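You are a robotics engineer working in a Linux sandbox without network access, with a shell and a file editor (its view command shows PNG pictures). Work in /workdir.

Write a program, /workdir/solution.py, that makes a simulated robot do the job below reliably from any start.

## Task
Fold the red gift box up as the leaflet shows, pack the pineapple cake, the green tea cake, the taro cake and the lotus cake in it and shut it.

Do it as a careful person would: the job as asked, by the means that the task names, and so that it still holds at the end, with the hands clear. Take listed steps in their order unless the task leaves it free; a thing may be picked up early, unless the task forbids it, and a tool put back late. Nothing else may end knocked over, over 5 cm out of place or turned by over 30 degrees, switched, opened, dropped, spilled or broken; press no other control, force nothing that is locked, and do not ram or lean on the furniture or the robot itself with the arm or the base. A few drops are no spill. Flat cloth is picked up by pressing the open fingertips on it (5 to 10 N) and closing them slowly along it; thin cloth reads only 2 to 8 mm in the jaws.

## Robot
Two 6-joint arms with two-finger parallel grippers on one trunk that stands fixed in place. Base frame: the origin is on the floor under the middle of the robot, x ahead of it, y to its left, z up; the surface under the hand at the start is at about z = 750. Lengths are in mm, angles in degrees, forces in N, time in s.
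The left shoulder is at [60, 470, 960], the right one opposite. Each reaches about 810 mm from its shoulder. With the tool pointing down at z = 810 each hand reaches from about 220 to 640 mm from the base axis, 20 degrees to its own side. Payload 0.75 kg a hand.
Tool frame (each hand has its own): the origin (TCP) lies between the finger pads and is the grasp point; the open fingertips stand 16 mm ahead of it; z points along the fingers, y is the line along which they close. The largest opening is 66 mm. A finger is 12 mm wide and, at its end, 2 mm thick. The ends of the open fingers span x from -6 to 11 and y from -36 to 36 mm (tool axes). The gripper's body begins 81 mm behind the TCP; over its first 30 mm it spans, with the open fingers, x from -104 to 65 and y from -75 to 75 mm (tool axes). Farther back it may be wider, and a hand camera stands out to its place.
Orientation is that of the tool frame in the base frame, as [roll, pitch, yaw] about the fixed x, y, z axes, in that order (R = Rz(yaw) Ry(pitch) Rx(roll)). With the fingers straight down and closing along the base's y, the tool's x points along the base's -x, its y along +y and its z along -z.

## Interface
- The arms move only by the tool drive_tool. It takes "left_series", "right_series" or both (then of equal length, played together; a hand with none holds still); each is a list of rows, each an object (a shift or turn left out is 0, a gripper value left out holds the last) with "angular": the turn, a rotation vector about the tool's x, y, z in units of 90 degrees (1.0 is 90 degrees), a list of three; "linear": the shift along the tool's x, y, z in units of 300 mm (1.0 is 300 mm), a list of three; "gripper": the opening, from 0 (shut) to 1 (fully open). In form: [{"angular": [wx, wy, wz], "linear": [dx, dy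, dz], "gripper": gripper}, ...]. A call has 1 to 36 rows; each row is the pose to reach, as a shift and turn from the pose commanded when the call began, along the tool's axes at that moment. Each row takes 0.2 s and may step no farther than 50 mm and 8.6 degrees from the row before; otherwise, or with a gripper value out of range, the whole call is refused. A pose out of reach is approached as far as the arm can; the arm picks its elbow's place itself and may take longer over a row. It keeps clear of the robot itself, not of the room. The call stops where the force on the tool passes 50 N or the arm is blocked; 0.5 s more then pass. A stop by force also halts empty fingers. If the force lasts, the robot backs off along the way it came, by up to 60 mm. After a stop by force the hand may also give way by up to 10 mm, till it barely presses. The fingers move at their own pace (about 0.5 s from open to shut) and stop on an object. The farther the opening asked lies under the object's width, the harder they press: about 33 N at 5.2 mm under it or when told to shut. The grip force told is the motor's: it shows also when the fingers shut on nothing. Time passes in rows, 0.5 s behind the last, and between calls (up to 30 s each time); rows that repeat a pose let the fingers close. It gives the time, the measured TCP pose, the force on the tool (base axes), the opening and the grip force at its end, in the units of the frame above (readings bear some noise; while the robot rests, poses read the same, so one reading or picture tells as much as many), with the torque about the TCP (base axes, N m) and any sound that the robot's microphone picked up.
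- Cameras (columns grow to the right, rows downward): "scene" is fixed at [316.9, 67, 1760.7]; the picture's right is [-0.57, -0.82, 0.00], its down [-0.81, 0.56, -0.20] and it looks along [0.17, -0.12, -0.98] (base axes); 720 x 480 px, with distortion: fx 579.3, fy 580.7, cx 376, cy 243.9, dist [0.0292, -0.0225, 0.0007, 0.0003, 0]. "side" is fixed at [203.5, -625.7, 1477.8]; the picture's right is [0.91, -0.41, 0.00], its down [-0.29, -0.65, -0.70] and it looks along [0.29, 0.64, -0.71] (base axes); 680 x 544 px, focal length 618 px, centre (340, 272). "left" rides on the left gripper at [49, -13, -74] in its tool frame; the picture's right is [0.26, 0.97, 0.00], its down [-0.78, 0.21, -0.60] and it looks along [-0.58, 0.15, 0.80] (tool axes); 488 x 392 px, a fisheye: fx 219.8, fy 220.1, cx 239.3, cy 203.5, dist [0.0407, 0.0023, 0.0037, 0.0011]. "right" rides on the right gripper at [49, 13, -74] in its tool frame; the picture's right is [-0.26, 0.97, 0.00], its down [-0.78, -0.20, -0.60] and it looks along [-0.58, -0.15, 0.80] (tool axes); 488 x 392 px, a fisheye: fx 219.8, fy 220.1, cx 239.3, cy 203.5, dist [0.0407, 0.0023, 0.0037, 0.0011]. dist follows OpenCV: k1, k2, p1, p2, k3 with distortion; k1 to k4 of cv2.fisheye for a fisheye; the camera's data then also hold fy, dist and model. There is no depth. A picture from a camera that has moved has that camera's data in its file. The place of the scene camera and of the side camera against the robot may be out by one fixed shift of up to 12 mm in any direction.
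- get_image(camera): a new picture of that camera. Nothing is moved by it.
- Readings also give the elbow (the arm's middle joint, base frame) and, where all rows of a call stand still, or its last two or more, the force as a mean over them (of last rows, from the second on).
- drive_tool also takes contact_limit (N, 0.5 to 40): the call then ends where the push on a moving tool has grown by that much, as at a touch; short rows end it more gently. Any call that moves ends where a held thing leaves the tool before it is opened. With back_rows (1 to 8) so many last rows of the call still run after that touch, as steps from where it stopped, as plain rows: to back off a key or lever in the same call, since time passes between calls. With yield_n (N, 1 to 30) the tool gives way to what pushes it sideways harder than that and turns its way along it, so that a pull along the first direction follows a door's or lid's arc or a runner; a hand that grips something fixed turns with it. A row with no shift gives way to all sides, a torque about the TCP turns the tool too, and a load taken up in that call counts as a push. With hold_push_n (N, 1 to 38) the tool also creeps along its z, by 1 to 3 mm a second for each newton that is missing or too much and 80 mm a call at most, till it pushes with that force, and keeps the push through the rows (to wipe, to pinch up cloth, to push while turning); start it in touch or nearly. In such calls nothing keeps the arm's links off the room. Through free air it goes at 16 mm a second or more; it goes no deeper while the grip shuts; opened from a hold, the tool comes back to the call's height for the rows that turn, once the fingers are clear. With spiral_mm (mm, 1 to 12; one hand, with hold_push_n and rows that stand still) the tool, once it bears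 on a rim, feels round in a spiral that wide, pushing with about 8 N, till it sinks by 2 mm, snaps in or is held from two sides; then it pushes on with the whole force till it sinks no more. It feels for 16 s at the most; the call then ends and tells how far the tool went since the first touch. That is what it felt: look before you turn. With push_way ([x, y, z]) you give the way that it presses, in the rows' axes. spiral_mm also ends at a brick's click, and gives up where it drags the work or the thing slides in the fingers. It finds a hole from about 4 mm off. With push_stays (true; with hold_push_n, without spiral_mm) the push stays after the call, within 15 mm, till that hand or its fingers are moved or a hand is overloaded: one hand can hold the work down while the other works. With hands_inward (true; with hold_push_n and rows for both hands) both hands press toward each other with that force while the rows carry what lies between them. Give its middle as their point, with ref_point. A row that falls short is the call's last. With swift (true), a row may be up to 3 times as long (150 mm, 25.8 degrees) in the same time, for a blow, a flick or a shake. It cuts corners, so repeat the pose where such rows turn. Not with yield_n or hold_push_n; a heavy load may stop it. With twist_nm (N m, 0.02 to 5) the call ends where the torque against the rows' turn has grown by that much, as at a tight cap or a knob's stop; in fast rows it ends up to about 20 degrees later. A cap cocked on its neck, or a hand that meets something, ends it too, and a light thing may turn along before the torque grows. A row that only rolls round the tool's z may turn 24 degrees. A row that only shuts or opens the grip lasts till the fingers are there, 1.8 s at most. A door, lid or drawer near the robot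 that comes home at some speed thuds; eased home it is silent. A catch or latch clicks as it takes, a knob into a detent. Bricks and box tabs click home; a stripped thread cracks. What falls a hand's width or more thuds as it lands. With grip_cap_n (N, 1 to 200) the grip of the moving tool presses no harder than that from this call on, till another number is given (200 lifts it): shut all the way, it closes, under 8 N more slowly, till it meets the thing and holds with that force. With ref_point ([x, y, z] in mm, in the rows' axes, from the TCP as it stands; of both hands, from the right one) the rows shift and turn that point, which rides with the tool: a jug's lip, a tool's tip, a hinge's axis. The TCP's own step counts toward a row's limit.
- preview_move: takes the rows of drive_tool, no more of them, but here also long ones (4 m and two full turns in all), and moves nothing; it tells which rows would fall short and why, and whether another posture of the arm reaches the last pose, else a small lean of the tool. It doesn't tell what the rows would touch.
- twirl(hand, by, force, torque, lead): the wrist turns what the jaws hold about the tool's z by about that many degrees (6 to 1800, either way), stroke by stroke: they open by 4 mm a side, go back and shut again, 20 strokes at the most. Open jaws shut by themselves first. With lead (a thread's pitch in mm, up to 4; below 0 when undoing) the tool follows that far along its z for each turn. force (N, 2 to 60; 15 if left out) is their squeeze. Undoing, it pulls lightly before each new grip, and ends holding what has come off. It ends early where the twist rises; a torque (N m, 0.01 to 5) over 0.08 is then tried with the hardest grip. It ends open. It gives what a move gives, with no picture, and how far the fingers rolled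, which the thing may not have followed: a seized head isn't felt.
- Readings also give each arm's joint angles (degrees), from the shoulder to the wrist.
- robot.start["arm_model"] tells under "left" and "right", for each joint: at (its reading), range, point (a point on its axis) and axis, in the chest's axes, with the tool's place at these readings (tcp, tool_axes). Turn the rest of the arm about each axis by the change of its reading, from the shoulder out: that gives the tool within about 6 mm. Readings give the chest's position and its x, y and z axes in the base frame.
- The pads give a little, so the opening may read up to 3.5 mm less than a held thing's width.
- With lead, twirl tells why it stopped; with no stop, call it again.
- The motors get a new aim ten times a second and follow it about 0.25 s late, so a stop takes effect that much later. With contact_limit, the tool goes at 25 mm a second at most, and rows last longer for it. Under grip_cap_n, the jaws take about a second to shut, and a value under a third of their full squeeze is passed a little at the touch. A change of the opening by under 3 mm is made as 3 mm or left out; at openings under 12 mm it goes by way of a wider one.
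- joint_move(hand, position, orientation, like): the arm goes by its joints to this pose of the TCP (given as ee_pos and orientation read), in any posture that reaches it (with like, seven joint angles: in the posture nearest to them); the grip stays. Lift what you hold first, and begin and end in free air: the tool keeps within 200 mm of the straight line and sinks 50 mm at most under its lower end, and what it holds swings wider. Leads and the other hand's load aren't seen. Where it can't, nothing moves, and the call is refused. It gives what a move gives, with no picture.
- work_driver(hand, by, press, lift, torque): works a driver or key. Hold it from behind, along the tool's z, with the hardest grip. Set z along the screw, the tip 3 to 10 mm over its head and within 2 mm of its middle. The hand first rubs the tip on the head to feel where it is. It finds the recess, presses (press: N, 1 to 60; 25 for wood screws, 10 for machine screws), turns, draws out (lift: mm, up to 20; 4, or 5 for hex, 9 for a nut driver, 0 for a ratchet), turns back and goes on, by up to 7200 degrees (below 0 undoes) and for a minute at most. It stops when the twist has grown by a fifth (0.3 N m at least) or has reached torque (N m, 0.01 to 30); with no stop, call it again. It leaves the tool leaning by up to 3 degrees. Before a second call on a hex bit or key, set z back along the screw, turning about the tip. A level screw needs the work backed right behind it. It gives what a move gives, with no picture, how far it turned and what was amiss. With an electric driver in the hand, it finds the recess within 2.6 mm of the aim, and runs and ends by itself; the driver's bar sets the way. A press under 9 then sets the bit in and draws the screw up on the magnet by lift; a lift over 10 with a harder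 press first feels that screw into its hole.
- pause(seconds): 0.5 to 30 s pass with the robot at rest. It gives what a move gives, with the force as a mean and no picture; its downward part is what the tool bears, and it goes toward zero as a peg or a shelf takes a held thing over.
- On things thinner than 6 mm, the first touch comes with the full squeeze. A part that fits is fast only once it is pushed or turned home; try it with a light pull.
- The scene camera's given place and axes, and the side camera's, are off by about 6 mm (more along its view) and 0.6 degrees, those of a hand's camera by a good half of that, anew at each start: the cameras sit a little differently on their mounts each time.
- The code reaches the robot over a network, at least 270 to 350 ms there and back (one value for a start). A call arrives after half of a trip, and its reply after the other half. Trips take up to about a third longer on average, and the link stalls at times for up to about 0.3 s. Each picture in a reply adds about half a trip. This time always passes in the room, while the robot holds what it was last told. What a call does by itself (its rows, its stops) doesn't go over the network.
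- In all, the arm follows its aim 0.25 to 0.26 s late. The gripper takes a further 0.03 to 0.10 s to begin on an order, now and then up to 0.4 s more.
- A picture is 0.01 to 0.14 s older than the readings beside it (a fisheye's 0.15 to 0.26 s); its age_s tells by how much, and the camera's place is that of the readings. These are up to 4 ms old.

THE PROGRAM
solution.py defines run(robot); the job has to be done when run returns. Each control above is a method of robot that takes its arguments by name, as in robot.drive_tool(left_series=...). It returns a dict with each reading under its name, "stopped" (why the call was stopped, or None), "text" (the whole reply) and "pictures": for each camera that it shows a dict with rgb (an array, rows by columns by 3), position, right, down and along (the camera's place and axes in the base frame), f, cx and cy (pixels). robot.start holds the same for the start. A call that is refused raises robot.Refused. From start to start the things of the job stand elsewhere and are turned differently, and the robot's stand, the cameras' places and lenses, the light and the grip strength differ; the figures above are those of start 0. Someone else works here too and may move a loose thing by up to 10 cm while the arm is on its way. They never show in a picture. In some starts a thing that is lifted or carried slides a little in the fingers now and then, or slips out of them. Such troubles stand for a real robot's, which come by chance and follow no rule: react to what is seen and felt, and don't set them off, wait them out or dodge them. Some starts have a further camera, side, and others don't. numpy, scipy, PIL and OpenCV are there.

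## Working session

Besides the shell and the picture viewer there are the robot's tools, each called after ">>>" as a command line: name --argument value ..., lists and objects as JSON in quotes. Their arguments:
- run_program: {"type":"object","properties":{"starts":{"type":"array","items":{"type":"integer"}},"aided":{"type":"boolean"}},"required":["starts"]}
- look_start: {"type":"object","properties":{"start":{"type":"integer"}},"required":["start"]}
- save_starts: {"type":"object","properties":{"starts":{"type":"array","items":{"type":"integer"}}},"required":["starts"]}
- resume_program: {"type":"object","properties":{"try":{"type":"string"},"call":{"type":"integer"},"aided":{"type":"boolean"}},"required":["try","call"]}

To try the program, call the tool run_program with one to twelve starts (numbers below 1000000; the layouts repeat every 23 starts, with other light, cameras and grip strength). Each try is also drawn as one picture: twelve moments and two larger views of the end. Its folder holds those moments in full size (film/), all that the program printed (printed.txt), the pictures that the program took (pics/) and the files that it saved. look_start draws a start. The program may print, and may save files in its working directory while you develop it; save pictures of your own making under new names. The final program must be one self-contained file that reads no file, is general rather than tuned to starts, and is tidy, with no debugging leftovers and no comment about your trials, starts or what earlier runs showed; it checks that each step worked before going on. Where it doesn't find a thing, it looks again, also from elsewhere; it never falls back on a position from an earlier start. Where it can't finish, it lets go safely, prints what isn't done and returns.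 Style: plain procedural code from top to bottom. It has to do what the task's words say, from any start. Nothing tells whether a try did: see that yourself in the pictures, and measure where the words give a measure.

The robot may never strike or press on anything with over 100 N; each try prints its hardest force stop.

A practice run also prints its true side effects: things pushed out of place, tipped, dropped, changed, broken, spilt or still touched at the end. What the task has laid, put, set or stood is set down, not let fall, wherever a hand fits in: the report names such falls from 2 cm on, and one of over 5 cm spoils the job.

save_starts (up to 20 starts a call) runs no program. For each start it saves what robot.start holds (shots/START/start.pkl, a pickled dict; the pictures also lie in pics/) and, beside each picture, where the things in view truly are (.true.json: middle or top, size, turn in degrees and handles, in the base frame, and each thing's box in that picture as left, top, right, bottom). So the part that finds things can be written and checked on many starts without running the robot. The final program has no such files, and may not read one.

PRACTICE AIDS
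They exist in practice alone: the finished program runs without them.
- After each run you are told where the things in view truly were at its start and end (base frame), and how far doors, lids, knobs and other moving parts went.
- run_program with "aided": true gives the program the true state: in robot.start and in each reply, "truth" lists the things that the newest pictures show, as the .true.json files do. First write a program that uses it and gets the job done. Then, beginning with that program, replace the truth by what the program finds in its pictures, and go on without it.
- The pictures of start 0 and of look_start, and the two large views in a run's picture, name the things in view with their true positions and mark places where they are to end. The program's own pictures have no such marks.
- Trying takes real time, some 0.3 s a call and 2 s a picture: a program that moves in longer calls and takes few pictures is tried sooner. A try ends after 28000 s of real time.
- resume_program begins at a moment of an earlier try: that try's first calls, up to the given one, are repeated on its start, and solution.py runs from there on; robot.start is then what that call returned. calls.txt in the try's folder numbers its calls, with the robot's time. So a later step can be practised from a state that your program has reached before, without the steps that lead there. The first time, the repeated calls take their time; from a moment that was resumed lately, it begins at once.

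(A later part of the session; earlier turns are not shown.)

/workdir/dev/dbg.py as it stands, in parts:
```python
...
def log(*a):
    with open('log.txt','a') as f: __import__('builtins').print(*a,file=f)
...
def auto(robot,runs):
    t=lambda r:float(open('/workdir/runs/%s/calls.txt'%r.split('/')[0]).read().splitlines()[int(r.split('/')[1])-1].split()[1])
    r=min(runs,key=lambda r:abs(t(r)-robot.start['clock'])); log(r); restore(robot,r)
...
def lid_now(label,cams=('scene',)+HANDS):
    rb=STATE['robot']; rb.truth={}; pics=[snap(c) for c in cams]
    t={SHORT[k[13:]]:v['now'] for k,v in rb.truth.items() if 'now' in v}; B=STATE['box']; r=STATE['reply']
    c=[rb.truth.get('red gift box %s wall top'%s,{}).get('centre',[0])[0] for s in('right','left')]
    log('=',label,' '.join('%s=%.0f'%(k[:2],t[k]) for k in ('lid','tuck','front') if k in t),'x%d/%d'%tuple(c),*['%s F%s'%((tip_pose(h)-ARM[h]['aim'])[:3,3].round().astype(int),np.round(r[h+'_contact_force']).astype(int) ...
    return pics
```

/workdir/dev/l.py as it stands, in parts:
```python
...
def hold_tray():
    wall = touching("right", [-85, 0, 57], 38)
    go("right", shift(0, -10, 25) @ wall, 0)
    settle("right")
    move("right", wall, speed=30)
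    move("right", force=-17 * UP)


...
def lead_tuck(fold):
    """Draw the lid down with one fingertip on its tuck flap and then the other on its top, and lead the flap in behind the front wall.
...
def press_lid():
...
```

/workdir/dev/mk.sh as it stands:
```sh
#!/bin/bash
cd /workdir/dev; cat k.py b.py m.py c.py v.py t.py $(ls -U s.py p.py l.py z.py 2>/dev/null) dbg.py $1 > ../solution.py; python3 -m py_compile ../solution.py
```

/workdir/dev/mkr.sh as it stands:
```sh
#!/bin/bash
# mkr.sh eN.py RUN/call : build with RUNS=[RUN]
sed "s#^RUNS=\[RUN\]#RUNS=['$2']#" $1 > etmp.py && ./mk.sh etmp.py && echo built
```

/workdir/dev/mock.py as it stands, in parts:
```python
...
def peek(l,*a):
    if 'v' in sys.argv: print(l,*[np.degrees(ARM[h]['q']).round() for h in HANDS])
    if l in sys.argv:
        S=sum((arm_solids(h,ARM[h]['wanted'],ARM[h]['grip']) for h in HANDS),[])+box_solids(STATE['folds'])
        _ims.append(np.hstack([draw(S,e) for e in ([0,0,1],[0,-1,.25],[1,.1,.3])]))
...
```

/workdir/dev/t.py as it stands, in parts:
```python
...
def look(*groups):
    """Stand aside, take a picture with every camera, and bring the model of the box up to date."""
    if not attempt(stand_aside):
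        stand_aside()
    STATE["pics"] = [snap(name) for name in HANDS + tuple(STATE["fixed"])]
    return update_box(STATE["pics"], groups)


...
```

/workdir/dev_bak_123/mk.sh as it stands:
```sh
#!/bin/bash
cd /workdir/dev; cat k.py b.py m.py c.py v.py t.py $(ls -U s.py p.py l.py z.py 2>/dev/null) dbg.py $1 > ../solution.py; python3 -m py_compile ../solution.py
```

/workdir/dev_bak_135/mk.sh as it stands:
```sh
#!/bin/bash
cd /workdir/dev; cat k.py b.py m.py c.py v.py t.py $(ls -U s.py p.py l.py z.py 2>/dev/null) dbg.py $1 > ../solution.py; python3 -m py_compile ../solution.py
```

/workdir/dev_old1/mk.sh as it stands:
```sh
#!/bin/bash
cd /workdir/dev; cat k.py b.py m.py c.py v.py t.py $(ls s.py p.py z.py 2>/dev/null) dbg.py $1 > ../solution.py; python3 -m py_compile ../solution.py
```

```bash
cd /workdir/dev && cat dbg.py && cat e76.py && grep -v "^#\|near\|found" ../runs/194_start1070/log.txt | tail -50 | cut -c1-260
```

```text
# ---- debug helpers
import pickle, time, traceback
def log(*a):
    with open('log.txt','a') as f: __import__('builtins').print(*a,file=f)
np.set_printoptions(suppress=True,linewidth=200,precision=1)
SHORT={'front wall':'front','back wall':'back','lid':'lid','tuck flap':'tuck'}
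for _s,_n in (('right','+'),('left','-')):
    for _a,_b in (('outer wall','outer'),('wall top','top'),('inner wall','inner'),('front ear','fear'),('back ear','bear'),('lid wing','wing')): SHORT[_s+' '+_a]=_b+_n
class Counted:
    def __init__(s,r,n=0): s.r=r; s.n=n; s.start=r.start; s.truth={}; s.Refused=getattr(r,"Refused",KeyError)
    def __getattr__(s,k):
        def f(**kw):
            s.n+=1; r=getattr(s.r,k)(**kw)
            if k in('drive_tool','joint_move','pause'):
                for l in r['text'].splitlines():
                    if not l.startswith(('clock','left_','right_','chest','left joints allow','right joints allow','stops so far')): log('   !',s.n,l)
            if k=='get_image':
                for t in r.get('truth',[]): s.truth[t['name']]=t
            return r
        return f
def checkpoint(name):
    st={k:v for k,v in STATE.items() if k not in('robot','views','pics')}
    pickle.dump((st,ARM,STATE['robot'].n),open(name+'.ck','wb')); name.isdigit() or log("CHECKPOINT",name,"call",STATE["robot"].n)
def restore(robot,path):
    st,arm,n=pickle.load(open('/workdir/runs/'+path+'.ck','rb')); STATE.update(st); ARM.update(arm); STATE['robot']=Counted(robot,n); STATE['views']=[]; STATE.setdefault('loose',{n for n in STATE['folds'] if n not in STATE.get('latched',[]) and n[:3]!='top'}); STATE['folds']={**FLAT,**STATE['folds']}; STATE['carrying']=False; STATE.setdefault('nearest',362); STATE['talk']=0; [a.setdefault('guessed',False) for a in ARM.values()]
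_k=[0]; _last={}
def peek(label,cams=('left','right','scene','side'),pics=None,extra=None):
    rb=STATE['robot']; ims=[]
    if not pics: rb.truth={}; pics=[snap(c) for c in cams if c in HANDS or c in STATE['fixed']]
    pics=[{k:v for k,v in p.items() if k not in('red','even','votes')} for p in pics]
    for p in pics:
        im=p['rgb']; c=p['name']
        if c not in HANDS:
            m=apply(inv(p['pose'])@STATE['box'],[0,30,50]); u=project(p,m); s=400/(p['f']*400/m[2])
            im=cv2.warpAffine(im,np.array([[s,0,240-s*u[0]],[0,s,196-s*u[1]]]),(480,392),flags=cv2.INTER_CUBIC)
        ims.append((255*(im/255.)**0.7).astype(np.uint8))
    im=np.ascontiguousarray(np.hstack(ims)); cv2.putText(im,'%d %s'%(_k[0],label),(5,20),0,0.7,(0,0,255),2)
    cv2.imwrite('pk%02d.png'%_k[0],im[...,::-1])
    T=rb.truth; b=T.get('red gift box')
    pickle.dump((pics,T,{k:v for k,v in STATE.items() if k in('box','folds')},{h:(tip_pose(h),ARM[h]['q'],ARM[h]['grip']) for h in HANDS},extra),open('pk%02d.pkl'%_k[0],'wb'))
    log('#%d %s:'%(_k[0],label),' '.join('%s=%.0f'%x for x in sorted((SHORT[n[13:]],t['now']) for n,t in T.items() if 'now' in t and abs(t['now']-_last.get(n,0))>1.5)), '| box',b and '%d %d %d %d t%d'%(*b['centre'],b['yaw'],b['tilt'])); _k[0]+=1
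    _last.update({n:t['now'] for n,t in T.items() if 'now' in t and abs(t['now']-_last.get(n,0))>1.5})
def where(h,label=''):
    with open('wh.pkl','ab') as f: pickle.dump((h,label,solve_joints(h,ARM[h]['command']),ARM[h]['q'],STATE['reply'][h+'_contact_force'],STATE['reply'][h+'_torque']),f)
    B=STATE['box']; r=STATE['reply']
    log('  ',label,h[0],'at',(inv(B)@tip_pose(h))[:3,3],'aim',(inv(B)@ARM[h]['aim'])[:3,3],'F',np.array(r[h+'_contact_force'])@B[:3,:3],'w',r[h+'_grip_width'])
def print(*a,**k):
    if str(a[:1])[2:].startswith(('Not done','The box is')): log(a[0][:60])
    if k or str(a[:1])=="('EXC',)" or "MOCK" in globals() or "TR" in globals() or "bad" in globals(): __import__("builtins").print(*a,**k)
real_run=run
def run(robot):
    try: main(robot)
    except Exception: log(traceback.format_exc()[-700:]); print('EXC')
    checkpoint('end')
_look=look
def look(*s):
    if 'MOCK' in globals():
        send({h:swing(h,watching(h),66) for h in HANDS}); return 1
    rb=STATE['robot']; rb.truth={}; before=(STATE['box'],dict(STATE['folds'])); t0=time.process_time(); r=_look(*s); B=STATE['box']
    log('look %.2f (%.0fs) box'%(r,time.process_time()-t0),B[:3,3],'%.1f'%np.degrees(np.arctan2(B[1,0],B[0,0])),'moved',untwist(inv(before[0])@B)[[0,1,5]]*[1,1,57.3],' '.join('%s=%.0f'%(n,a) for n,a in sorted(STATE['folds'].items()) if abs(a)>2))
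    peek('look',pics=STATE['pics'],extra=(before,s)); return r
_send0=send
def send(commands,**o):
    k=STATE.get('talk')
    if not k: return _send0(commands,**o)
    n=max(map(len,commands.values()))
    for i in range(0,n,k):
        _send0({h:r[min(i,len(r)-1):i+k] for h,r in commands.items()},**o)
        for h in commands: where(h)
        if STATE.get('cams'): peek('t',STATE['cams'])
def traced(f,show=lambda r:''):
    def g(*a,**k):
        r=f(*a,**k); log('>',f.__name__,*[x for x in a if isinstance(x,str)],show(r),'call',STATE['robot'].n); return r
    g.__name__=f.__name__; return g
_attempt=attempt
def attempt(step,*a):
    def f(*a):
        try: step(*a)
        except Exception as e: log('TROUBLE',re.sub('the force on the tool passed its|\\(the readings.*','',str(e)),[x.name+':%d'%x.lineno for x in traceback.extract_tb(e.__traceback__)[1:]]); peek('trouble'); raise
    f.__name__=step.__name__
    if step is not stand_aside: checkpoint('%d'%STATE['robot'].n); log(">>",STATE["robot"].n,step.__name__,*[x for x in a if isinstance(x,str)])
    return _attempt(f,*a)
survey=traced(survey,str)
def cake_err(name,fit):
    t=STATE['robot'].truth.get(name+' cake')
    if not fit: return 'None'
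    if not t: return str(fit[0][:2,3])
    return '%s err %s %.0f %s'%(fit[0][:2,3].round(),fit[0][:2,3]-t['centre'][:2],(np.degrees(np.arctan2(fit[0][1,0],fit[0][0,0]))-t['yaw']+90)%180-90,'' if fit[1]==FACES[0] else fit[1])
def lean(p): return {k:v for k,v in p.items() if k not in('red','even','votes')}
_find_cakes=find_cakes
def find_cakes(names):
    t=time.process_time(); pics=_find_cakes(names)
    log('found (%.0fs, %d pics)'%(time.process_time()-t,len(pics)),*[n[0]+cake_err(n,STATE['cakes'][n]) for n in names])
    pickle.dump(([lean(p) for p in pics],STATE['box'],STATE['robot'].truth),open('over%d.pkl'%STATE['robot'].n,'wb')); return pics
_check_cake=check_cake
def check_cake(pic,name,xy,reach=22):
    r=_check_cake(pic,name,xy,reach)
    if reach==22:
        log('  near',name,cake_err(name,r and r[1:])); pickle.dump((lean(pic),name,xy,STATE['box'],STATE['robot'].truth),open('near%d.pkl'%STATE['robot'].n,'wb'))
    return r
_latch=latch_side
def latch_side(hand,n):
    log('>> w',STATE['reply'][hand+'_grip_width']); checkpoint('%d'%STATE['robot'].n); _latch(hand,n)
def auto(robot,runs):
    t=lambda r:float(open('/workdir/runs/%s/calls.txt'%r.split('/')[0]).read().splitlines()[int(r.split('/')[1])-1].split()[1])
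    r=min(runs,key=lambda r:abs(t(r)-robot.start['clock'])); log(r); restore(robot,r)
_lg=let_go
def let_go(h,*a):
    if traceback.extract_stack()[-2].name=='press_lid': where(h,'lid')
    _lg(h,*a)
def folds_now(label,h,n):
    rb=STATE['robot']; rb.truth={}
    for c in ('scene',)+HANDS: snap(c)
    t={SHORT[k[13:]]:v['now'] for k,v in rb.truth.items() if 'now' in v}; b=rb.truth.get('red gift box'); B=STATE['box']; r=STATE['reply']
    log('=',label,' '.join('%s=%.0f'%(k[:2],t[k]) for k in ['front','back']+[x+n for x in('outer','top','inner')] if k in t),b and '|%d %d %d t%d'%(*b['centre'],b['tilt']),(inv(B)@(tip_pose(h)-ARM[h]['aim']))[:3,3],'F',(np.array(r[h+'_contact_force'])@B[:3,:3]).round(),'w',r[h+'_grip_width'])
def lid_now(label,cams=('scene',)+HANDS):
    rb=STATE['robot']; rb.truth={}; pics=[snap(c) for c in cams]
    t={SHORT[k[13:]]:v['now'] for k,v in rb.truth.items() if 'now' in v}; B=STATE['box']; r=STATE['reply']
    c=[rb.truth.get('red gift box %s wall top'%s,{}).get('centre',[0])[0] for s in('right','left')]
    log('=',label,' '.join('%s=%.0f'%(k[:2],t[k]) for k in ('lid','tuck','front') if k in t),'x%d/%d'%tuple(c),*['%s F%s'%((tip_pose(h)-ARM[h]['aim'])[:3,3].round().astype(int),np.round(r[h+'_contact_force']).astype(int)) for h in HANDS],'w',r['left_grip_width'])
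    return pics
def main(robot):
    auto(robot,RUNS); global send; s0=send
    def send(c,**o):
        if 'contact_limit' not in o: 
            s0(c,**o); [where(h,'pre') for h in c]; return
        n=max(map(len,c.values())); log('rows',n,*[np.degrees(ARM[h]['q']).round() for h in c])
        for i in range(0,n,2):
            s0({h:r[i:i+2] for h,r in c.items()})
            log(i,*['%s at %s lag %s F %s'%(h[0],tip_pose(h)[:3,3].round(),(tip_pose(h)-ARM[h]['base']@c[h][min(i+1,n-1)][0]@TIP)[:3,3].round(),np.round(STATE['reply'][h+'_contact_force'])) for h in c])
            if max(np.linalg.norm(STATE['reply'][h+'_contact_force']) for h in c)>42: raise Trouble('force')
    attempt(drag_blank,STATE['bench']); send=s0; look()
RUNS=[RUN]
>> 378 fold_side right -
>> 378 work_side right -
look 0.75 (3s) box [407.3   4.3 746.4] 90.1 moved [ 4.9 -0.9  1.1] back=88 bear+=90 bear-=83 fear+=90 fear-=77 front=89 inner+=90 inner-=34 lid=-42 outer+=90 top+=90 tuck=-3
>> 397 work_side right -
look 0.73 (3s) box [406.1   5.4 746.4] 89.4 moved [ 1.1  1.2 -0.7] back=88 bear+=90 bear-=83 fear+=90 fear-=79 front=89 inner+=90 inner-=30 lid=-42 outer+=90 outer-=42 top+=90 tuck=-3
>> 413 work_side right -
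   ! 419 stopped in row 36 (right hand): the held thing left the tool; the commanded pose is now the measured one
   ! 420 stopped in row 2 (right hand): the held thing left the tool; the commanded pose is now the measured one
>> w 7.9
   ! 448 heard: click, click
look 0.73 (3s) box [410.8   4.2 746.4] 89.3 moved [-1.2 -4.7 -0.1] back=89 bear+=90 bear-=82 fear+=90 fear-=81 front=91 inner+=90 inner-=84 lid=-43 outer+=90 outer-=89 top+=90 top-=90 tuck=-2
>> 470 press_tops
>> 474 pack_cakes
look 0.71 (2s) box [411.    3.9 746.4] 89.3 moved [-0.3 -0.2 -0. ] back=89 bear+=90 bear-=90 fear+=90 fear-=90 front=91 inner+=90 inner-=90 lid=-43 outer+=90 outer-=90 top+=90 top-=90 tuck=-2
>> 480 pack lotus
look 0.69 (2s) box [411.    3.8 746.4] 89.3 moved [-0.1  0.1  0. ] back=89 bear+=90 bear-=90 fear+=90 fear-=90 front=91 inner+=90 inner-=90 lid=-42 outer+=90 outer-=90 top+=90 top-=90 tuck=-2
>> 508 pack taro
look 0.67 (2s) box [411.1   3.8 746.4] 89.2 moved [ 0.  -0.2 -0. ] back=89 bear+=90 bear-=90 fear+=90 fear-=90 front=91 inner+=90 inner-=90 lid=-42 outer+=90 outer-=90 top+=90 top-=90 tuck=-3
>> 532 pack pineapple
look 0.64 (1s) box [410.9   3.8 746.4] 89.2 moved [ 0.1  0.2 -0. ] back=89 bear+=90 bear-=90 fear+=90 fear-=90 front=91 inner+=90 inner-=90 lid=-42 outer+=90 outer-=90 top+=90 top-=90 tuck=-2
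>> 557 pack green tea
look 0.61 (2s) box [411.    4.  746.4] 89.3 moved [ 0.1 -0.1  0. ] back=89 bear+=90 bear-=90 fear+=90 fear-=90 front=91 inner+=90 inner-=90 lid=-43 outer+=90 outer-=90 top+=90 top-=90 tuck=-2
>> 583 shut_lid
>> 583 bring
look 0.60 (2s) box [428.9  24.3 746.4] 90.3 moved [-0.7  1.1  0.3] back=89 bear+=90 bear-=90 fear+=90 fear-=90 front=91 inner+=90 inner-=90 lid=-43 outer+=90 outer-=90 top+=90 top-=90
>> 596 work_wing left wing+
look 0.57 (2s) box [427.2  20.5 746.4] 89.6 moved [-3.9  1.8 -0.7] back=90 bear+=90 bear-=90 fear+=90 fear-=90 front=91 inner+=90 inner-=90 lid=-29 outer+=90 outer-=90 top+=90 top-=90 wing+=87
>> 616 work_wing right wing-
look 0.56 (2s) box [427.7  22.  746.4] 90.2 moved [ 1.5 -0.6  0.6] back=91 bear+=90 bear-=90 fear+=90 fear-=90 front=91 inner+=90 inner-=90 lid=-29 outer+=90 outer-=90 top+=90 top-=90 wing+=87 wing-=89
>> 636 work_tuck
look 0.52 (3s) box [428.1  22.2 746.4] 90.0 moved [ 0.3 -0.3 -0.2] back=89 bear+=90 bear-=90 fear+=90 fear-=90 front=91 inner+=90 inner-=90 lid=-28 outer+=90 outer-=90 top+=90 top-=90 tuck=49 wing+=87 wing-=88
>> 657 work_lid
   lid r at [-64.1  -9.1  59.1] aim [-64. -10.  56.] F [-4.4  2.5 18.7] w 0.0
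look 0.66 (3s) box [408.8  22.  746.4] 93.1 moved [-0.3 19.2  3.1] back=91 bear+=90 bear-=90 fear+=90 fear-=90 front=92 inner+=90 inner-=90 lid=49 outer+=90 outer-=90 top+=90 top-=90 tuck=38 wing+=81 wing-=85
>> 682 bring
look 0.66 (1s) box [426.6  25.  746.4] 89.9 moved [-0.   3.4 -0.1] back=91 bear+=90 bear-=90 fear+=90 fear-=90 front=92 inner+=90 inner-=90 lid=48 outer+=90 outer-=90 top+=90 top-=90 tuck=38 wing+=75 wing-=77
>> 695 work_lid
   lid r at [-63.6  -7.   56.2] aim [-64. -10.  56.] F [-2.4  2.7 17.1] w 0.0
look 0.67 (3s) box [436.6  43.1 746.4] 95.4 moved [ 18.1 -10.    5.5] back=91 bear+=90 bear-=90 fear+=90 fear-=90 front=92 inner+=90 inner-=90 lid=50 outer+=90 outer-=90 top+=90 top-=90 tuck=39 wing+=75 wing-=76
>> 717 bring
look 0.66 (1s) box [429.7  24.6 746.4] 89.9 moved [-0.4  0.3 -0.1] back=91 bear+=90 bear-=90 fear+=90 fear-=90 front=92 inner+=90 inner-=90 lid=49 outer+=90 outer-=90 top+=90 top-=90 tuck=39 wing+=75 wing-=76
>> 730 work_lid
   lid r at [-65.5  -7.2  58.3] aim [-64. -10.  56.] F [-7.5  8.1 18.2] w 0.0
look 0.66 (3s) box [434.9  28.7 746.4] 93.2 moved [ 4.1 -5.2  3.3] back=91 bear+=90 bear-=90 fear+=90 fear-=90 front=92 inner+=90 inner-=90 lid=50 outer+=90 outer-=90 top+=90 top-=90 tuck=38 wing+=75 wing-=76
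>> 755 work_lid
   lid r at [-64.  -10.2  58.3] aim [-64. -10.  56.] F [-2.1  1.3 16.8] w 0.0
look 0.66 (3s) box [444.8  38.8 746.4] 98.4 moved [  9.6 -10.4   5.2] back=91 bear+=90 bear-=90 fear+=90 fear-=90 front=92 inner+=90 inner-=90 lid=50 outer+=90 outer-=90 top+=90 top-=90 tuck=38 wing+=75 wing-=76
TROUBLE the lid doesn't stay shut ['shut_lid:1864']
Not done: shut the lid.
CHECKPOINT end call 791
```

```bash
cd /workdir/dev && cat m.py
```

```text
# ---------------------------------------------------------------- moving the arms

TIP = shift(2.5, 0, 16)
MASSES = [(1, 0.79, [20, 0, 226]), (2, 0.32, [0, 0, 106]), (3, 0.41, [0, 0, 251]), (4, 0.12, [0, 0, 47]),
          (5, 0.85, [-17, 0, 109])]
STIFFNESS = np.array([75.0, 340.0, 270.0, 70.0, 90.0, 15.0])
SAG = np.radians([0, 0.145, 0.09, 0.4, 0.3, 0])
DRAG = np.radians([0.16, 0.33, 0.42, 0.2, 0.2, 0.25])
DRAG_BY_LOAD = np.radians([0, 0.058, 0, 0, 0, 0])
HOME = np.radians([10, -5, 95, 0, 80, 0])
LOWEST = np.radians([-100, -95, 16, -160, 7, -165])
HIGHEST = np.radians([120, 67, 170, 160, 120, 165])

STATE = {}
ARM = {}


class Trouble(Exception):
    """A step could not be done."""


def jacobian(hand, q, point=None, frames=None):
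    """Shift (mm) and turn of a point on the arm for each radian of each joint."""
    frames = frames or links(hand, q)
    point = (frames[6] @ TIP)[:3, 3] if point is None else point
    lines = np.array([frames[i][:3, 1] if i in (1, 2, 4) else -SIDE[hand] * frames[i][:3, 2] for i in range(6)])
    return np.c_[np.cross(lines, point - np.array([F[:3, 3] for F in frames[:6]])), lines].T


def weight_torque(hand, q):
    frames = links(hand, q)
    return sum(-9.81e-3 * mass * jacobian(hand, q, apply(frames[k], at), frames)[2] * (np.arange(6) <= k)
               for k, mass, at in MASSES)


def tip_pose(hand, q=None):
    """Where the fingertips truly are."""
    arm = ARM[hand]
    return arm["base"] @ links(hand, (arm["q"] if q is None else q) + arm["offsets"])[6] @ TIP


def joints_for(hand, T):
    q = solve_joints(hand, inv(ARM[hand]["base"]) @ T @ inv(TIP))
    if q is None or np.any(q < LOWEST) or np.any(q > HIGHEST):
        raise Trouble("a place is out of the %s hand's reach" % hand)
    return q - ARM[hand]["offsets"]


def note(reply):
    STATE["reply"] = reply
    for hand in HANDS:
        q = read_joints(reply, hand)
        miss = read_pose(reply, hand)[:3, 3] - links(hand, q)[6][:3, 3]
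        J = jacobian(hand, q)[:3]
        ARM[hand]["q"] = q + J.T @ np.linalg.solve(J @ J.T + 1e4 * np.eye(3), miss)
    return reply


def jump(hand, q):
    """Go to a posture by the joints. This also makes the commanded pose known again."""
    T = links(hand, q)[6]
    note(STATE["robot"].joint_move(hand=hand, position=T[:3, 3].tolist(),
                                   orientation=Rot.from_matrix(T[:3, :3]).as_euler("xyz", degrees=True).tolist()))
    ARM[hand].update(command=T, wanted=q, aim=tip_pose(hand, q), lean=np.zeros(6), trim=np.zeros(6), force=np.zeros(3),
                     guessed=False)


def command_for(hand, T, force):
    """The pose to command so that the soft arm, with its sag and friction, gets to T and pushes there."""
    arm = ARM[hand]
    q = joints_for(hand, T)
    load = weight_torque(hand, q)
    arm["lean"] = np.clip(arm["lean"] + (q - arm["wanted"]) / np.radians(0.1), -1, 1)
    arm.update(wanted=q, aim=T, force=force)
    push = jacobian(hand, q)[:3].T @ force / 1000 / STIFFNESS
    return links(hand, q - SAG * load + arm["lean"] * (DRAG + DRAG_BY_LOAD * np.abs(load)) + push + arm["trim"])[6]


def blend(A, B, t):
    step = untwist(inv(A) @ B)
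    return A @ twist(step * t)


def send(commands, **options):
    """Play lists of (commanded pose, opening), one list a hand. Card that gives way in the jaws doesn't end them."""
    count = max(len(rows) for rows in commands.values())
    queue = [{hand: rows[min(i, len(rows) - 1)] for hand, rows in commands.items()} for i in range(count)]
    while queue:
        part, series = [], {hand + "_series": [] for hand in queue[0]}
        last = {hand: ARM[hand]["command"] for hand in queue[0]}
        while queue and len(part) < 36:
            steps = [untwist(inv(last[hand]) @ queue[0][hand][0]) for hand in last]
            n = 1 + int(max(max(np.linalg.norm(v[:3]) / 45, np.linalg.norm(v[3:]) / np.radians(8)) for v in steps))
            row = {hand: (blend(last[hand], T, 1 / n), grip) for hand, (T, grip) in queue[0].items()}
            ways = {hand: untwist(inv(ARM[hand]["command"]) @ row[hand][0]) / np.repeat([300, np.pi / 2], 3) for hand in last}
            if max(np.linalg.norm(v.reshape(2, 3), axis=1).max() for v in ways.values()) > 0.97:
                break
            for hand, v in ways.items():
                series[hand + "_series"].append({"linear": v[:3].tolist(), "angular": v[3:].tolist(), "gripper": float(row[hand][1] / 66)})
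                last[hand] = row[hand][0]
            part.append(row)
            queue = queue[n == 1:]
        reply = note(STATE["robot"].drive_tool(**series, **options))
        STATE["heard"] += [line for line in reply["text"].splitlines() if "click" in line]
        for hand in last:
            ARM[hand]["command"], ARM[hand]["grip"] = part[-1][hand]
        if reply["stopped"]:
            held = {hand: (arm["command"], arm["grip"]) for hand, arm in ARM.items()}
            for hand, arm in ARM.items():
                arm.update(command=links(hand, arm["q"] - SAG * weight_torque(hand, arm["q"]))[6], guessed=True)
            slip = re.search(r"row (\d+).*held thing left", reply["stopped"])
            if STATE["carrying"] or not slip:
                raise Trouble(reply["stopped"])
            queue = [{**held, **row} for row in part[int(slip[1]) - 1:] + queue]


def route(hand, poses, speed=100, grip=None, force=(0, 0, 0)):
    """Commands along straight lines through the given fingertip poses, at a speed in mm/s."""
    arm = ARM[hand]
    poses = [arm["aim"]] + list(poses)
    steps = [untwist(inv(A) @ B) for A, B in zip(poses, poses[1:])]
    ends = np.cumsum([max(np.linalg.norm(v[:3]), 120 * np.linalg.norm(v[3:]), 1e-6) for v in steps])
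    n = max(2, int(np.ceil(ends[-1] / (0.2 * speed))))
    marks = np.linspace(0, ends[-1], n + 1)[1:]
    if ends[-1] / n > 5:
        marks = np.r_[marks[:-1], ends[-1] - np.array([0.35, 0.08, 0]) * ends[-1] / n]
    before, rows = arm["force"], []
    for k, t in enumerate(np.interp(marks, np.r_[0, ends], np.arange(len(poses)))):
        i = min(int(t), len(steps) - 1)
        push = before + (np.asarray(force) - before) * min(1, (k + 1) / 2)
        rows.append((command_for(hand, blend(poses[i], poses[i + 1], t - i), push), arm["grip"] if grip is None else grip))
    return rows


def move(hand, *poses, speed=100, grip=None, force=(0, 0, 0), **options):
    send({hand: route(hand, poses or [ARM[hand]["aim"]], speed, grip, force)}, **options)


def settle(hand, within=1.0):
    """In free air, work off what friction has left between the fingertips and their aim."""
    arm = ARM[hand]
    for _ in range(3):
        if np.linalg.norm(tip_pose(hand)[:3, 3] - arm["aim"][:3, 3]) < within:
            break
        miss = arm["wanted"] - arm["q"]
        off = np.abs(miss) * np.linalg.norm(jacobian(hand, arm["q"])[:3], axis=0) > 0.4 * within
        behind = off & (miss * arm["lean"] > 0) & (np.abs(arm["lean"]) > 0.9)
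        arm["trim"] = np.clip(arm["trim"] + np.where(behind, miss, 0), -0.01, 0.01)
        arm["lean"] = np.where(off, np.sign(miss), arm["lean"])
        move(hand)


def swing(hand, q, grip=None):
    """Commands that take the arm to a posture by its joints, without letting the fingertips dip on the way."""
    start = ARM[hand]["wanted"]
    poses = [tip_pose(hand, between) for between in np.linspace(start, q, 2 + int(np.max(np.abs(q - start)) / np.radians(5)))]
    lowest = min(poses[0][2, 3], poses[-1][2, 3], 900)
    ARM[hand]["trim"] = np.zeros(6)
    return route(hand, [shift(0, 0, max(0, lowest - T[2, 3])) @ T for T in poses[1:]], 170, grip)


def straight(hand, T):
    """Poses on the straight line to T, turned the way round that the wrist can go."""
    ends = ARM[hand]["aim"][:3, 3], T[:3, 3]
    postures = np.linspace(ARM[hand]["wanted"], joints_for(hand, T), 9)
    return [pose(tip_pose(hand, q)[:3, :3], p) for q, p in zip(postures, np.linspace(*ends, 9))]


def holding():
    """Whether the cake that was taken up still keeps the jaws apart."""
    hand, width, _ = STATE["carrying"]
    return abs(STATE["reply"][hand + "_grip_width"] - width) < 8


def recover():
    """Put a held cake back, let go, draw both hands back from whatever they touch, and take up the home posture."""
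    for hand in HANDS:
        ARM[hand].update(wanted=ARM[hand]["q"], aim=tip_pose(hand), force=np.zeros(3))
    if STATE["carrying"]:
        hand, _, T = STATE["carrying"]
        with contextlib.suppress(Trouble, STATE["robot"].Refused):
            move(hand, shift(0, 0, 75 + (T - tip_pose(hand))[2, 3]) @ tip_pose(hand))
            move(hand, *straight(hand, shift(0, 0, 75) @ T))
            if holding():
                move(hand, T)
        STATE["carrying"] = None
    widths = {hand: STATE["reply"][hand + "_grip_width"] for hand in HANDS}
    for back in (0, 70):
        for hand in HANDS:
            with contextlib.suppress(Trouble, STATE["robot"].Refused):
                T = ARM[hand]["aim"]
                if T[2, 3] < 960:
                    move(hand, shift(0, 0, 2 + back / 3) @ T @ shift(0, 0, -back), grip=min(66, widths[hand] + 22) * (widths[hand] > 0.7))
    for hand in HANDS:
        jump(hand, HOME)
    send({hand: swing(hand, HOME, 66) for hand in HANDS}, grip_cap_n=200)


def attempt(step, *args):
    """Do a step; where it goes wrong, let go and say so."""
    try:
        step(*args)
        return True
    except (Trouble, STATE["robot"].Refused) as why:
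        print("%s: %s" % (step.__name__, why))
        recover()
        return False


def begin(robot):
    STATE.update(robot=robot, heard=[], fixed={}, views=[], folds=dict(FLAT), loose=set(), cakes={}, carrying=None)
    for hand in HANDS:
        mount = inv(read_pose(robot.start, hand) @ TIP) @ camera_pose(robot.start["pictures"][hand])
        ARM[hand] = dict(base=np.eye(4), offsets=np.zeros(6), given_mount=mount, mount=mount, grip=66.0)
    for name in ("scene", "side"):
        if name in robot.start["pictures"]:
            STATE["fixed"][name] = camera_pose(robot.start["pictures"][name])
    for hand in HANDS:
        jump(hand, HOME)
```

```bash
cd /workdir/dev && cat > e77.py <<'E'
def main(robot):
    auto(robot,RUNS); global send; s0=send
    def send(c,**o):
        if len(c)<2: return s0(c,**o)
        n=max(map(len,c.values())); log('rows',n)
        for i in range(0,n,5):
            s0({h:r[i:i+5] for h,r in c.items()}); p=lid_now(i,('scene','left'))
            if n<25: peek('t',pics=p)
    hold_tray(); lead_tuck(110); send=s0; press_lid(); lid_now('end'); look('lid tuck')
RUNS=[RUN]
E
./mkr.sh e77.py 194_start1070/657
```

```text
built
```

>>> resume_program --try "194_start1070" --call 657 --aided true

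```text
start 1070: the simulator could not run this start; take another
```

```bash
cd /workdir/dev && ls ../runs | tail -4; ls ../runs/194_start1070 | tr '\n' ' '; sed -n 650,685p ../runs/194_start1070/calls.txt | cut -c1-150; cat an53.py | head -30; cat pk.sh
```

```text
194_start1073
194_start1074
195_start1064
196_start1070
111.ck 129.ck 147.ck 154.ck 165.ck 184.ck 2.ck 200.ck 213.ck 230.ck 244.ck 260.ck 276.ck 292.ck 308.ck 325.ck 378.ck 397.ck 413.ck 425.ck 44.ck 470.ck 474.ck 480.ck 508.ck 532.ck 557.ck 583.ck 596.ck 616.ck 636.ck 657.ck 682.ck 69.ck 695.ck 717.ck 730.ck 755.ck 96.ck calls.txt end.ck film film.png log.txt near114.pkl near132.pkl near483.pkl near511.pkl near535.pkl near561.pkl near71.pkl near99.pkl over69.pkl over96.pkl pics pk00.pkl pk00.png pk01.pkl pk01.png pk02.pkl pk02.png pk03.pkl pk03.png pk04.pkl pk04.png pk05.pkl pk05.png pk06.pkl pk06.png pk07.pkl pk07.png pk08.pkl pk08.png pk09.pkl pk09.png pk10.pkl pk10.png pk11.pkl pk11.png pk12.pkl pk12.png pk13.pkl pk13.png pk14.pkl pk14.png pk15.pkl pk15.png pk16.pkl pk16.png pk17.pkl pk17.png pk18.pkl pk18.png pk19.pkl pk19.png pk20.pkl pk20.png pk21.pkl pk21.png pk22.pkl pk22.png pk23.pkl pk23.png pk24.pkl pk24.png pk25.pkl pk25.png pk26.pkl pk26.png pk27.pkl pk27.png pk28.pkl pk28.png pk29.pkl pk29.png pk30.pkl pk30.png pk31.pkl pk31.png printed.txt solution.py wh.pkl 650 1327.0 s drive_tool
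651 1329.6 s drive_tool
652 1333.0 s drive_tool
653 1336.2 s drive_tool
654 1336.6 s get_image
655 1337.1 s get_image
656 1337.6 s get_image
657 1338.1 s get_image
658 1345.1 s drive_tool
659 1347.4 s drive_tool
660 1348.7 s drive_tool
661 1352.3 s drive_tool
662 1354.4 s drive_tool
663 1355.6 s drive_tool
664 1356.9 s drive_tool
665 1358.2 s drive_tool
666 1365.9 s drive_tool
667 1367.4 s drive_tool
668 1368.8 s drive_tool
669 1370.3 s drive_tool
670 1373.8 s drive_tool
671 1375.0 s drive_tool
672 1377.9 s drive_tool
673 1381.6 s drive_tool
674 1383.1 s drive_tool
675 1384.4 s drive_tool
676 1385.7 s drive_tool
677 1388.2 s drive_tool
678 1392.1 s drive_tool
679 1392.5 s get_image
680 1393.0 s get_image
681 1393.5 s get_image
682 1394.1 s get_image
683 1401.1 s drive_tool
684 1403.1 s drive_tool
685 1404.8 s drive_tool
import common,os,sys
exec(open('/workdir/solution.py').read())
import builtins; print=builtins.print
L=pickle.load(open('/tmp/lay.pkl','rb'))
def old(xy,margin=0):
    start, goal = ((T @ MIDDLE)[:2, 3] for T in (STATE["box"], STATE["bench"]))
    return min(np.linalg.norm(np.linspace(start, goal, 12) - xy, axis=1) - np.linspace(265, 290, 12)) < margin
send=lambda *a,**k:0; swing=lambda *a,**k:[]; move=send; set_down=send; release=send
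def pick(name,packing):
    top,size=STATE['cakes'][name]; c=choose_grasp(top,packing)
    if c is None: raise Trouble('reach')
    h,g=c; ARM[h]['aim']=shift(0,0,34)@top@g; return c
for i,(B0,tab,T) in enumerate(L):
    for h in HANDS: ARM[h]=dict(base=np.eye(4),offsets=np.zeros(6))
    STATE['box']=B0; STATE['table']=tab
    STATE["nearest"] = next((x for x in range(362, 450, 5) if on_table((x, 0), 65)), 450)
    x = max(STATE["nearest"], min((STATE["box"] @ MIDDLE)[0, 3] - 25, 405)); lid = np.sign(STATE["box"][1, 1])
    STATE["bench"] = level(x, -30 * lid, STATE["box"][2, 3], np.pi * (lid < 0))
    STATE['cakes']={n:(level(*t['centre'][:2],t['centre'][2]+11,np.radians(t['yaw'])),FACES[0]) for n,t in T.items() if 'cake' in n}
    out=[]
    for n,(top,_) in sorted(STATE['cakes'].items(),key=lambda kv:kv[1][0][0,3]):
        xy=top[:2,3]
        if clearance(xy)<0:
            try: park(n); r='%d,%d'%tuple(STATE['cakes'][n][0][:2,3])+('' if choose_grasp(STATE['cakes'][n][0],True) else ' NOPACK')
            except Trouble as e: r='FAIL '+str(e)[:12]
            out.append('%s(%d,%d)->%s'%('' if old(xy) else 'NEW',*xy,r))
        else:
            r=''
            if choose_grasp(top,True) is None:
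                try: park(n); r='=>%d,%d'%tuple(STATE['cakes'][n][0][:2,3])+('' if choose_grasp(STATE['cakes'][n][0],True) else ' NOPACK'); del STATE['cakes'][n]
#!/bin/bash
# pk.sh [run] idx... : stack peek pictures into v/m.png
python3 - "$@" <<'P'
import sys,glob,cv2,numpy as np
a=sys.argv[1:]; run=sorted(glob.glob('/workdir/runs/*'))[-1]
if a and '_' in a[0]: run='/workdir/runs/'+a.pop(0)
fs=[f'{run}/pk{int(i):02d}.png' for i in a] or sorted(glob.glob(run+'/pk*.png'))
rows=[[]]
for f in fs:
    im=cv2.imread(f)
    if im is None: continue
    if sum(i.shape[1] for i in rows[-1])+im.shape[1]>1960: rows.append([])
    rows[-1].append(im)
rows=[np.hstack(r) for r in rows]; w=max(r.shape[1] for r in rows)
cv2.imwrite('/workdir/v/m.png',np.vstack([np.pad(r,((0,0),(0,w-r.shape[1]),(0,0))) for r in rows]))
P
```

```bash
cd /workdir/dev && ls -la ../runs/196_start1070; cat common.py | head -20; ls *.py | tr '\n' ' '; grep -l "fit_box" an*.py; ./pk.sh 194_start1070 23 24
```

```text
total 116
drwxr-xr-x   3 agent agent  4096 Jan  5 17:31 .
drwxr-xr-x 315 agent agent 12288 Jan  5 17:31 ..
drwxr-xr-x   2 agent agent  4096 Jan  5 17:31 .link
-rw-r--r--   1 agent agent     0 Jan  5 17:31 printed.txt
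-rw-r--r--   1 agent agent 95018 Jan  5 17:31 solution.py
import pickle, json, numpy as np, cv2
def load(i):
    s=pickle.load(open(f'/workdir/shots/{i}/start.pkl','rb'))
    seen={}
    for c in ['scene','side','left','right']:
        try: t=json.load(open(f'/workdir/shots/{i}/pics/000_{c}.true.json'))
        except: continue
        for th in t['things']: seen[th['name']]=th
    return s,seen
def project(p,P):
    d=np.asarray(P,float)-np.asarray(p['position'])
    x,y,z=d@np.asarray(p['right']),d@np.asarray(p['down']),d@np.asarray(p['along'])
    fy=p.get('fy',p['f']); k=p.get('dist')
    if p.get('model')=='fisheye':
        r=np.hypot(x,y)+1e-9; t=np.arctan2(r,z); t2=t*t
        td=t*(1+k[0]*t2+k[1]*t2**2+k[2]*t2**3+k[3]*t2**4); a,b=x/r*td,y/r*td
    else:
        a,b=x/z,y/z
        if k is not None:
            r2=a*a+b*b; g=1+k[0]*r2+k[1]*r2**2+k[4]*r2**3
an1.py an10.py an11.py an12.py an13.py an14.py an15.py an16.py an17.py an18.py an19.py an2.py an3.py an4.py an40.py an41.py an42.py an43.py an44.py an45.py an46.py an47.py an48.py an49.py an5.py an50.py an51.py an52.py an53.py an6.py an7.py an8.py an9.py b.py c.py common.py dbg.py e1.py e10.py e11.py e11_side_ok.py e12.py e13.py e14.py e15.py e16.py e17.py e18.py e19.py e2.py e20.py e21.py e22.py e23.py e24.py e25.py e26.py e27.py e28.py e29.py e3.py e30.py e31.py e32.py e33.py e34.py e35.py e36.py e37.py e38.py e39.py e4.py e40.py e41.py e42.py e43.py e44.py e45.py e46.py e47.py e48.py e49.py e5.py e50.py e51.py e52.py e53.py e54.py e55.py e56.py e57.py e58.py e59.py e6.py e60.py e61.py e62.py e63.py e64.py e65.py e66.py e67.py e68.py e69.py e7.py e70.py e71.py e72.py e73.py e74.py e75.py e76.py e77.py e8.py e9.py ed.py etmp.py geo.py k.py l.py l_v1.py l_v2.py l_v3.py lint.py m.py mock.py mont.py p.py p_v1.py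 p_v2.py psim.py s.py s_v1.py s_v2.py s_v3.py s_y3.py sd.py t.py t_v1.py t_v3.py v.py x1.py z.py 
```

View /workdir/v/m.png

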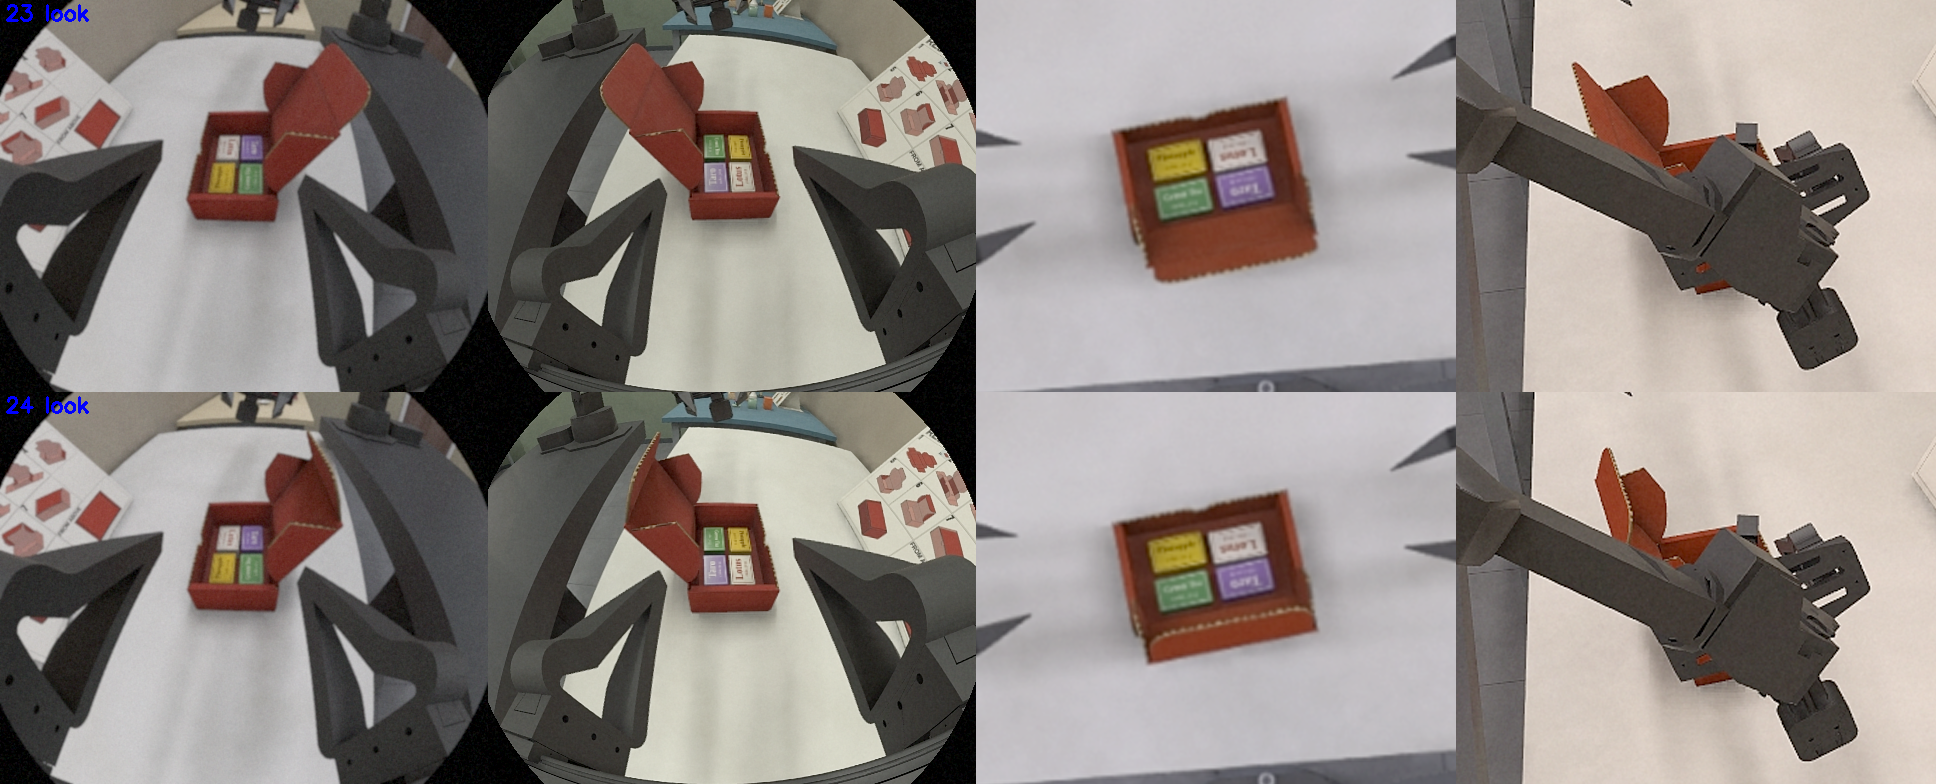

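>>> resume_program --try "194_start1070" --call 657 --aided true

```text
start 1070: the program ran to its end; ended at 1418 s after 67 calls; force stops 0; side effects: none; picture: runs/197_start1070/film.png
truly, at the start (base frame, mm): red gift box middle [402.0, 71.0, 747.0], turned -165.0 degrees; pineapple cake middle [416.0, 259.0, 757.0], turned -19.0 degrees; red gift box inside top [403.0, 67.0, 749.0], turned -165.0 degrees; green tea cake middle [322.0, 255.0, 757.0], turned -136.0 degrees; taro cake middle [494.0, -397.0, 757.0], turned 37.0 degrees; lotus cake middle [283.0, -105.0, 757.0], turned 113.0 degrees; red gift box front wall middle [381.0, 149.0, 747.0], turned to 0.0 degrees (shut 90.0, open 0.0); red gift box left front ear middle [485.0, 176.0, 747.0], turned to -0.0 degrees (shut 90.0, open 0.0); red gift box right front ear middle [276.0, 119.0, 747.0], turned to -0.0 degrees (shut 90.0, open 0.0); red gift box right lid wing middle [351.0, -109.0, 747.0], turned to 0.0 degrees (shut 90.0, open 0.0); red gift box right back ear middle [318.0, -34.0, 747.0], turned to 0.0 degrees (shut 90.0, open 0.0); red gift box lid middle [444.0, -83.0, 747.0], turned to -0.0 degrees (shut 90.0, open 0.0); red gift box left outer wall middle [513.0, 102.0, 747.0], turned to -0.0 degrees (shut 90.0, open 0.0); red gift box right outer wall middle [291.0, 41.0, 747.0], turned to -0.0 degrees (shut 90.0, open 0.0); red gift box back wall middle [423.0, -7.0, 747.0], turned to -0.0 degrees (shut 90.0, open 0.0); red gift box left wall top middle [541.0, 109.0, 747.0], turned to 0.0 degrees (shut 90.0, open 0.0)
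truly, at the end (base frame, mm): red gift box middle [430.0, 25.0, 747.0], turned 95.0 degrees; pineapple cake middle [449.0, 58.0, 760.0], turned -85.0 degrees; lotus cake middle [451.0, -5.0, 760.0], turned 95.0 degrees; red gift box right lid wing middle [421.0, 103.0, 825.0], turned to 86.9 degrees (shut 90.0, open 0.0); red gift box left lid wing middle [435.0, -52.0, 825.0], turned to 88.1 degrees (shut 90.0, open 0.0); red gift box right wall top middle [423.0, 110.0, 800.0], turned to 92.6 degrees (shut 90.0, open 0.0); red gift box left wall top middle [437.0, -60.0, 800.0], turned to 92.7 degrees (shut 90.0, open 0.0); red gift box right outer wall middle [422.0, 114.0, 774.0], turned to 89.5 degrees (shut 90.0, open 0.0); red gift box left outer wall middle [438.0, -63.0, 774.0], turned to 89.5 degrees (shut 90.0, open 0.0); red gift box tuck flap middle [473.0, 29.0, 873.0], turned to 48.0 degrees (shut 90.0, open 0.0); red gift box lid middle [414.0, 24.0, 837.0], turned to 43.7 degrees (shut 90.0, open 0.0); red gift box back wall middle [377.0, 21.0, 774.0], turned to 91.0 degrees (shut 90.0, open 0.0); red gift box front wall middle [483.0, 30.0, 773.0], turned to 90.7 degrees (shut 90.0, open 0.0); leaflet middle [807.0, 16.0, 878.0], turned -91.0 degrees
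truly, parts that move: red gift box front wall turns from 90 (shut) to 0 (open) degrees: 0 at the start, 0 to 151.1 on the way, 90.7 at the end; red gift box left front ear turns from 90 (shut) to 0 (open) degrees: -0 at the start, -40.6 to 151.3 on the way, 89.5 at the end; red gift box right front ear turns from 90 (shut) to 0 (open) degrees: -0 at the start, -40.6 to 153.7 on the way, 89.5 at the end; red gift box right lid wing turns from 90 (shut) to 0 (open) degrees: 0 at the start, 0 to 89.9 on the way, 86.9 at the end; red gift box right back ear turns from 90 (shut) to 0 (open) degrees: 0 at the start, -28 to 166 on the way, 89.5 at the end; red gift box lid turns from 90 (shut) to 0 (open) degrees: -0 at the start, -92.4 to 86.2 on the way, 43.7 at the end; red gift box left outer wall turns from 90 (shut) to 0 (open) degrees: -0 at the start, -0 to 90.5 on the way, 89.5 at the end; red gift box right outer wall turns from 90 (shut) to 0 (open) degrees: -0 at the start, -0 to 90.6 on the way, 89.5 at the end
```

```bash
cd /workdir/dev && grep -v "^#" ../runs/197_start1070/log.txt | cut -c1-200; ls ../runs/197_start1070/pk*.png | wc -l
```

```text
194_start1070/657
rows 34
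= 0 li=-13 tu=54 fr=90 x427/428 [-113   -1   92] F[-5  5 -1] [ 2  2 -1] F[-1 -2 17] w 65.9
= 5 li=3 tu=54 fr=90 x427/428 [-77  -1  86] F[-5  4  0] [ 2  2 -1] F[-1 -1 16] w 65.9
= 10 li=22 tu=55 fr=90 x427/428 [-42   1  70] F[-5  5  0] [ 2  2 -1] F[-2 -2 16] w 65.9
= 15 li=41 tu=60 fr=90 x427/428 [-16   0  42] F[-5  6  2] [ 2  3 -1] F[-5 -5 19] w 65.9
= 20 li=55 tu=74 fr=90 x427/428 [-2  0 13] F[-4  6  2] [ 2  3 -1] F[-2 -1 17] w 65.9
= 25 li=63 tu=76 fr=90 x426/428 [8 3 6] F[-3  5  3] [ 2  3 -1] F[-2  0 17] w 43.9
= 30 li=65 tu=86 fr=90 x426/428 [6 3 4] F[-2  5  4] [ 2  3 -1] F[-3  0 17] w 41.8
rows 3
= 0 li=66 tu=89 fr=90 x426/428 [5 3 3] F[-2  5  3] [ 2  3 -1] F[-3  1 16] w 41.8
rows 3
= 0 li=67 tu=90 fr=90 x423/427 [4 4 2] F[2 5 4] [ 3  4 -1] F[-2  2 13] w 41.8
rows 3
= 0 li=68 tu=93 fr=90 x423/427 [3 4 0] F[11 -1  5] [ 3  4 -1] F[-4  0 15] w 42.1
rows 3
= 0 li=68 tu=94 fr=90 x423/427 [3 4 0] F[10  0  5] [ 3  4 -1] F[-5  1 15] w 42.1
rows 13
= 0 li=68 tu=93 fr=90 x423/427 [ 6  1 24] F[1 7 8] [ 3  4 -1] F[-5  0 15] w 46.1
= 5 li=68 tu=95 fr=91 x423/427 [ 6 -1 15] F[13 -6  4] [ 3  4 -1] F[-3 -1 16] w 54.7
= 10 li=66 tu=101 fr=90 x422/427 [3 0 9] F[ 4 -2  5] [ 3  4 -1] F[ 1  2 16] w 61.9
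   lid r at [-62.1  -9.5  59.1] aim [-64. -10.  56.] F [-2.8  1.4 17.4] w 0.0
= end li=44 tu=48 fr=91 x423/437 [ 1  2 -1] F[ 4 -3 -3] [0 3 0] F[ 0  0 -4] w 61.2
look 0.66 (3s) box [431.   25.3 746.4] 94.8 moved [ 3.1 -2.9  4.8] back=91 bear+=90 bear-=90 fear+=90 fear-=90 front=92 inner+=90 inner-=90 lid=44 outer+=90 outer-=90 top+=90 top-=90 tuck=47 wing+=84 
CHECKPOINT end call 724
8
```

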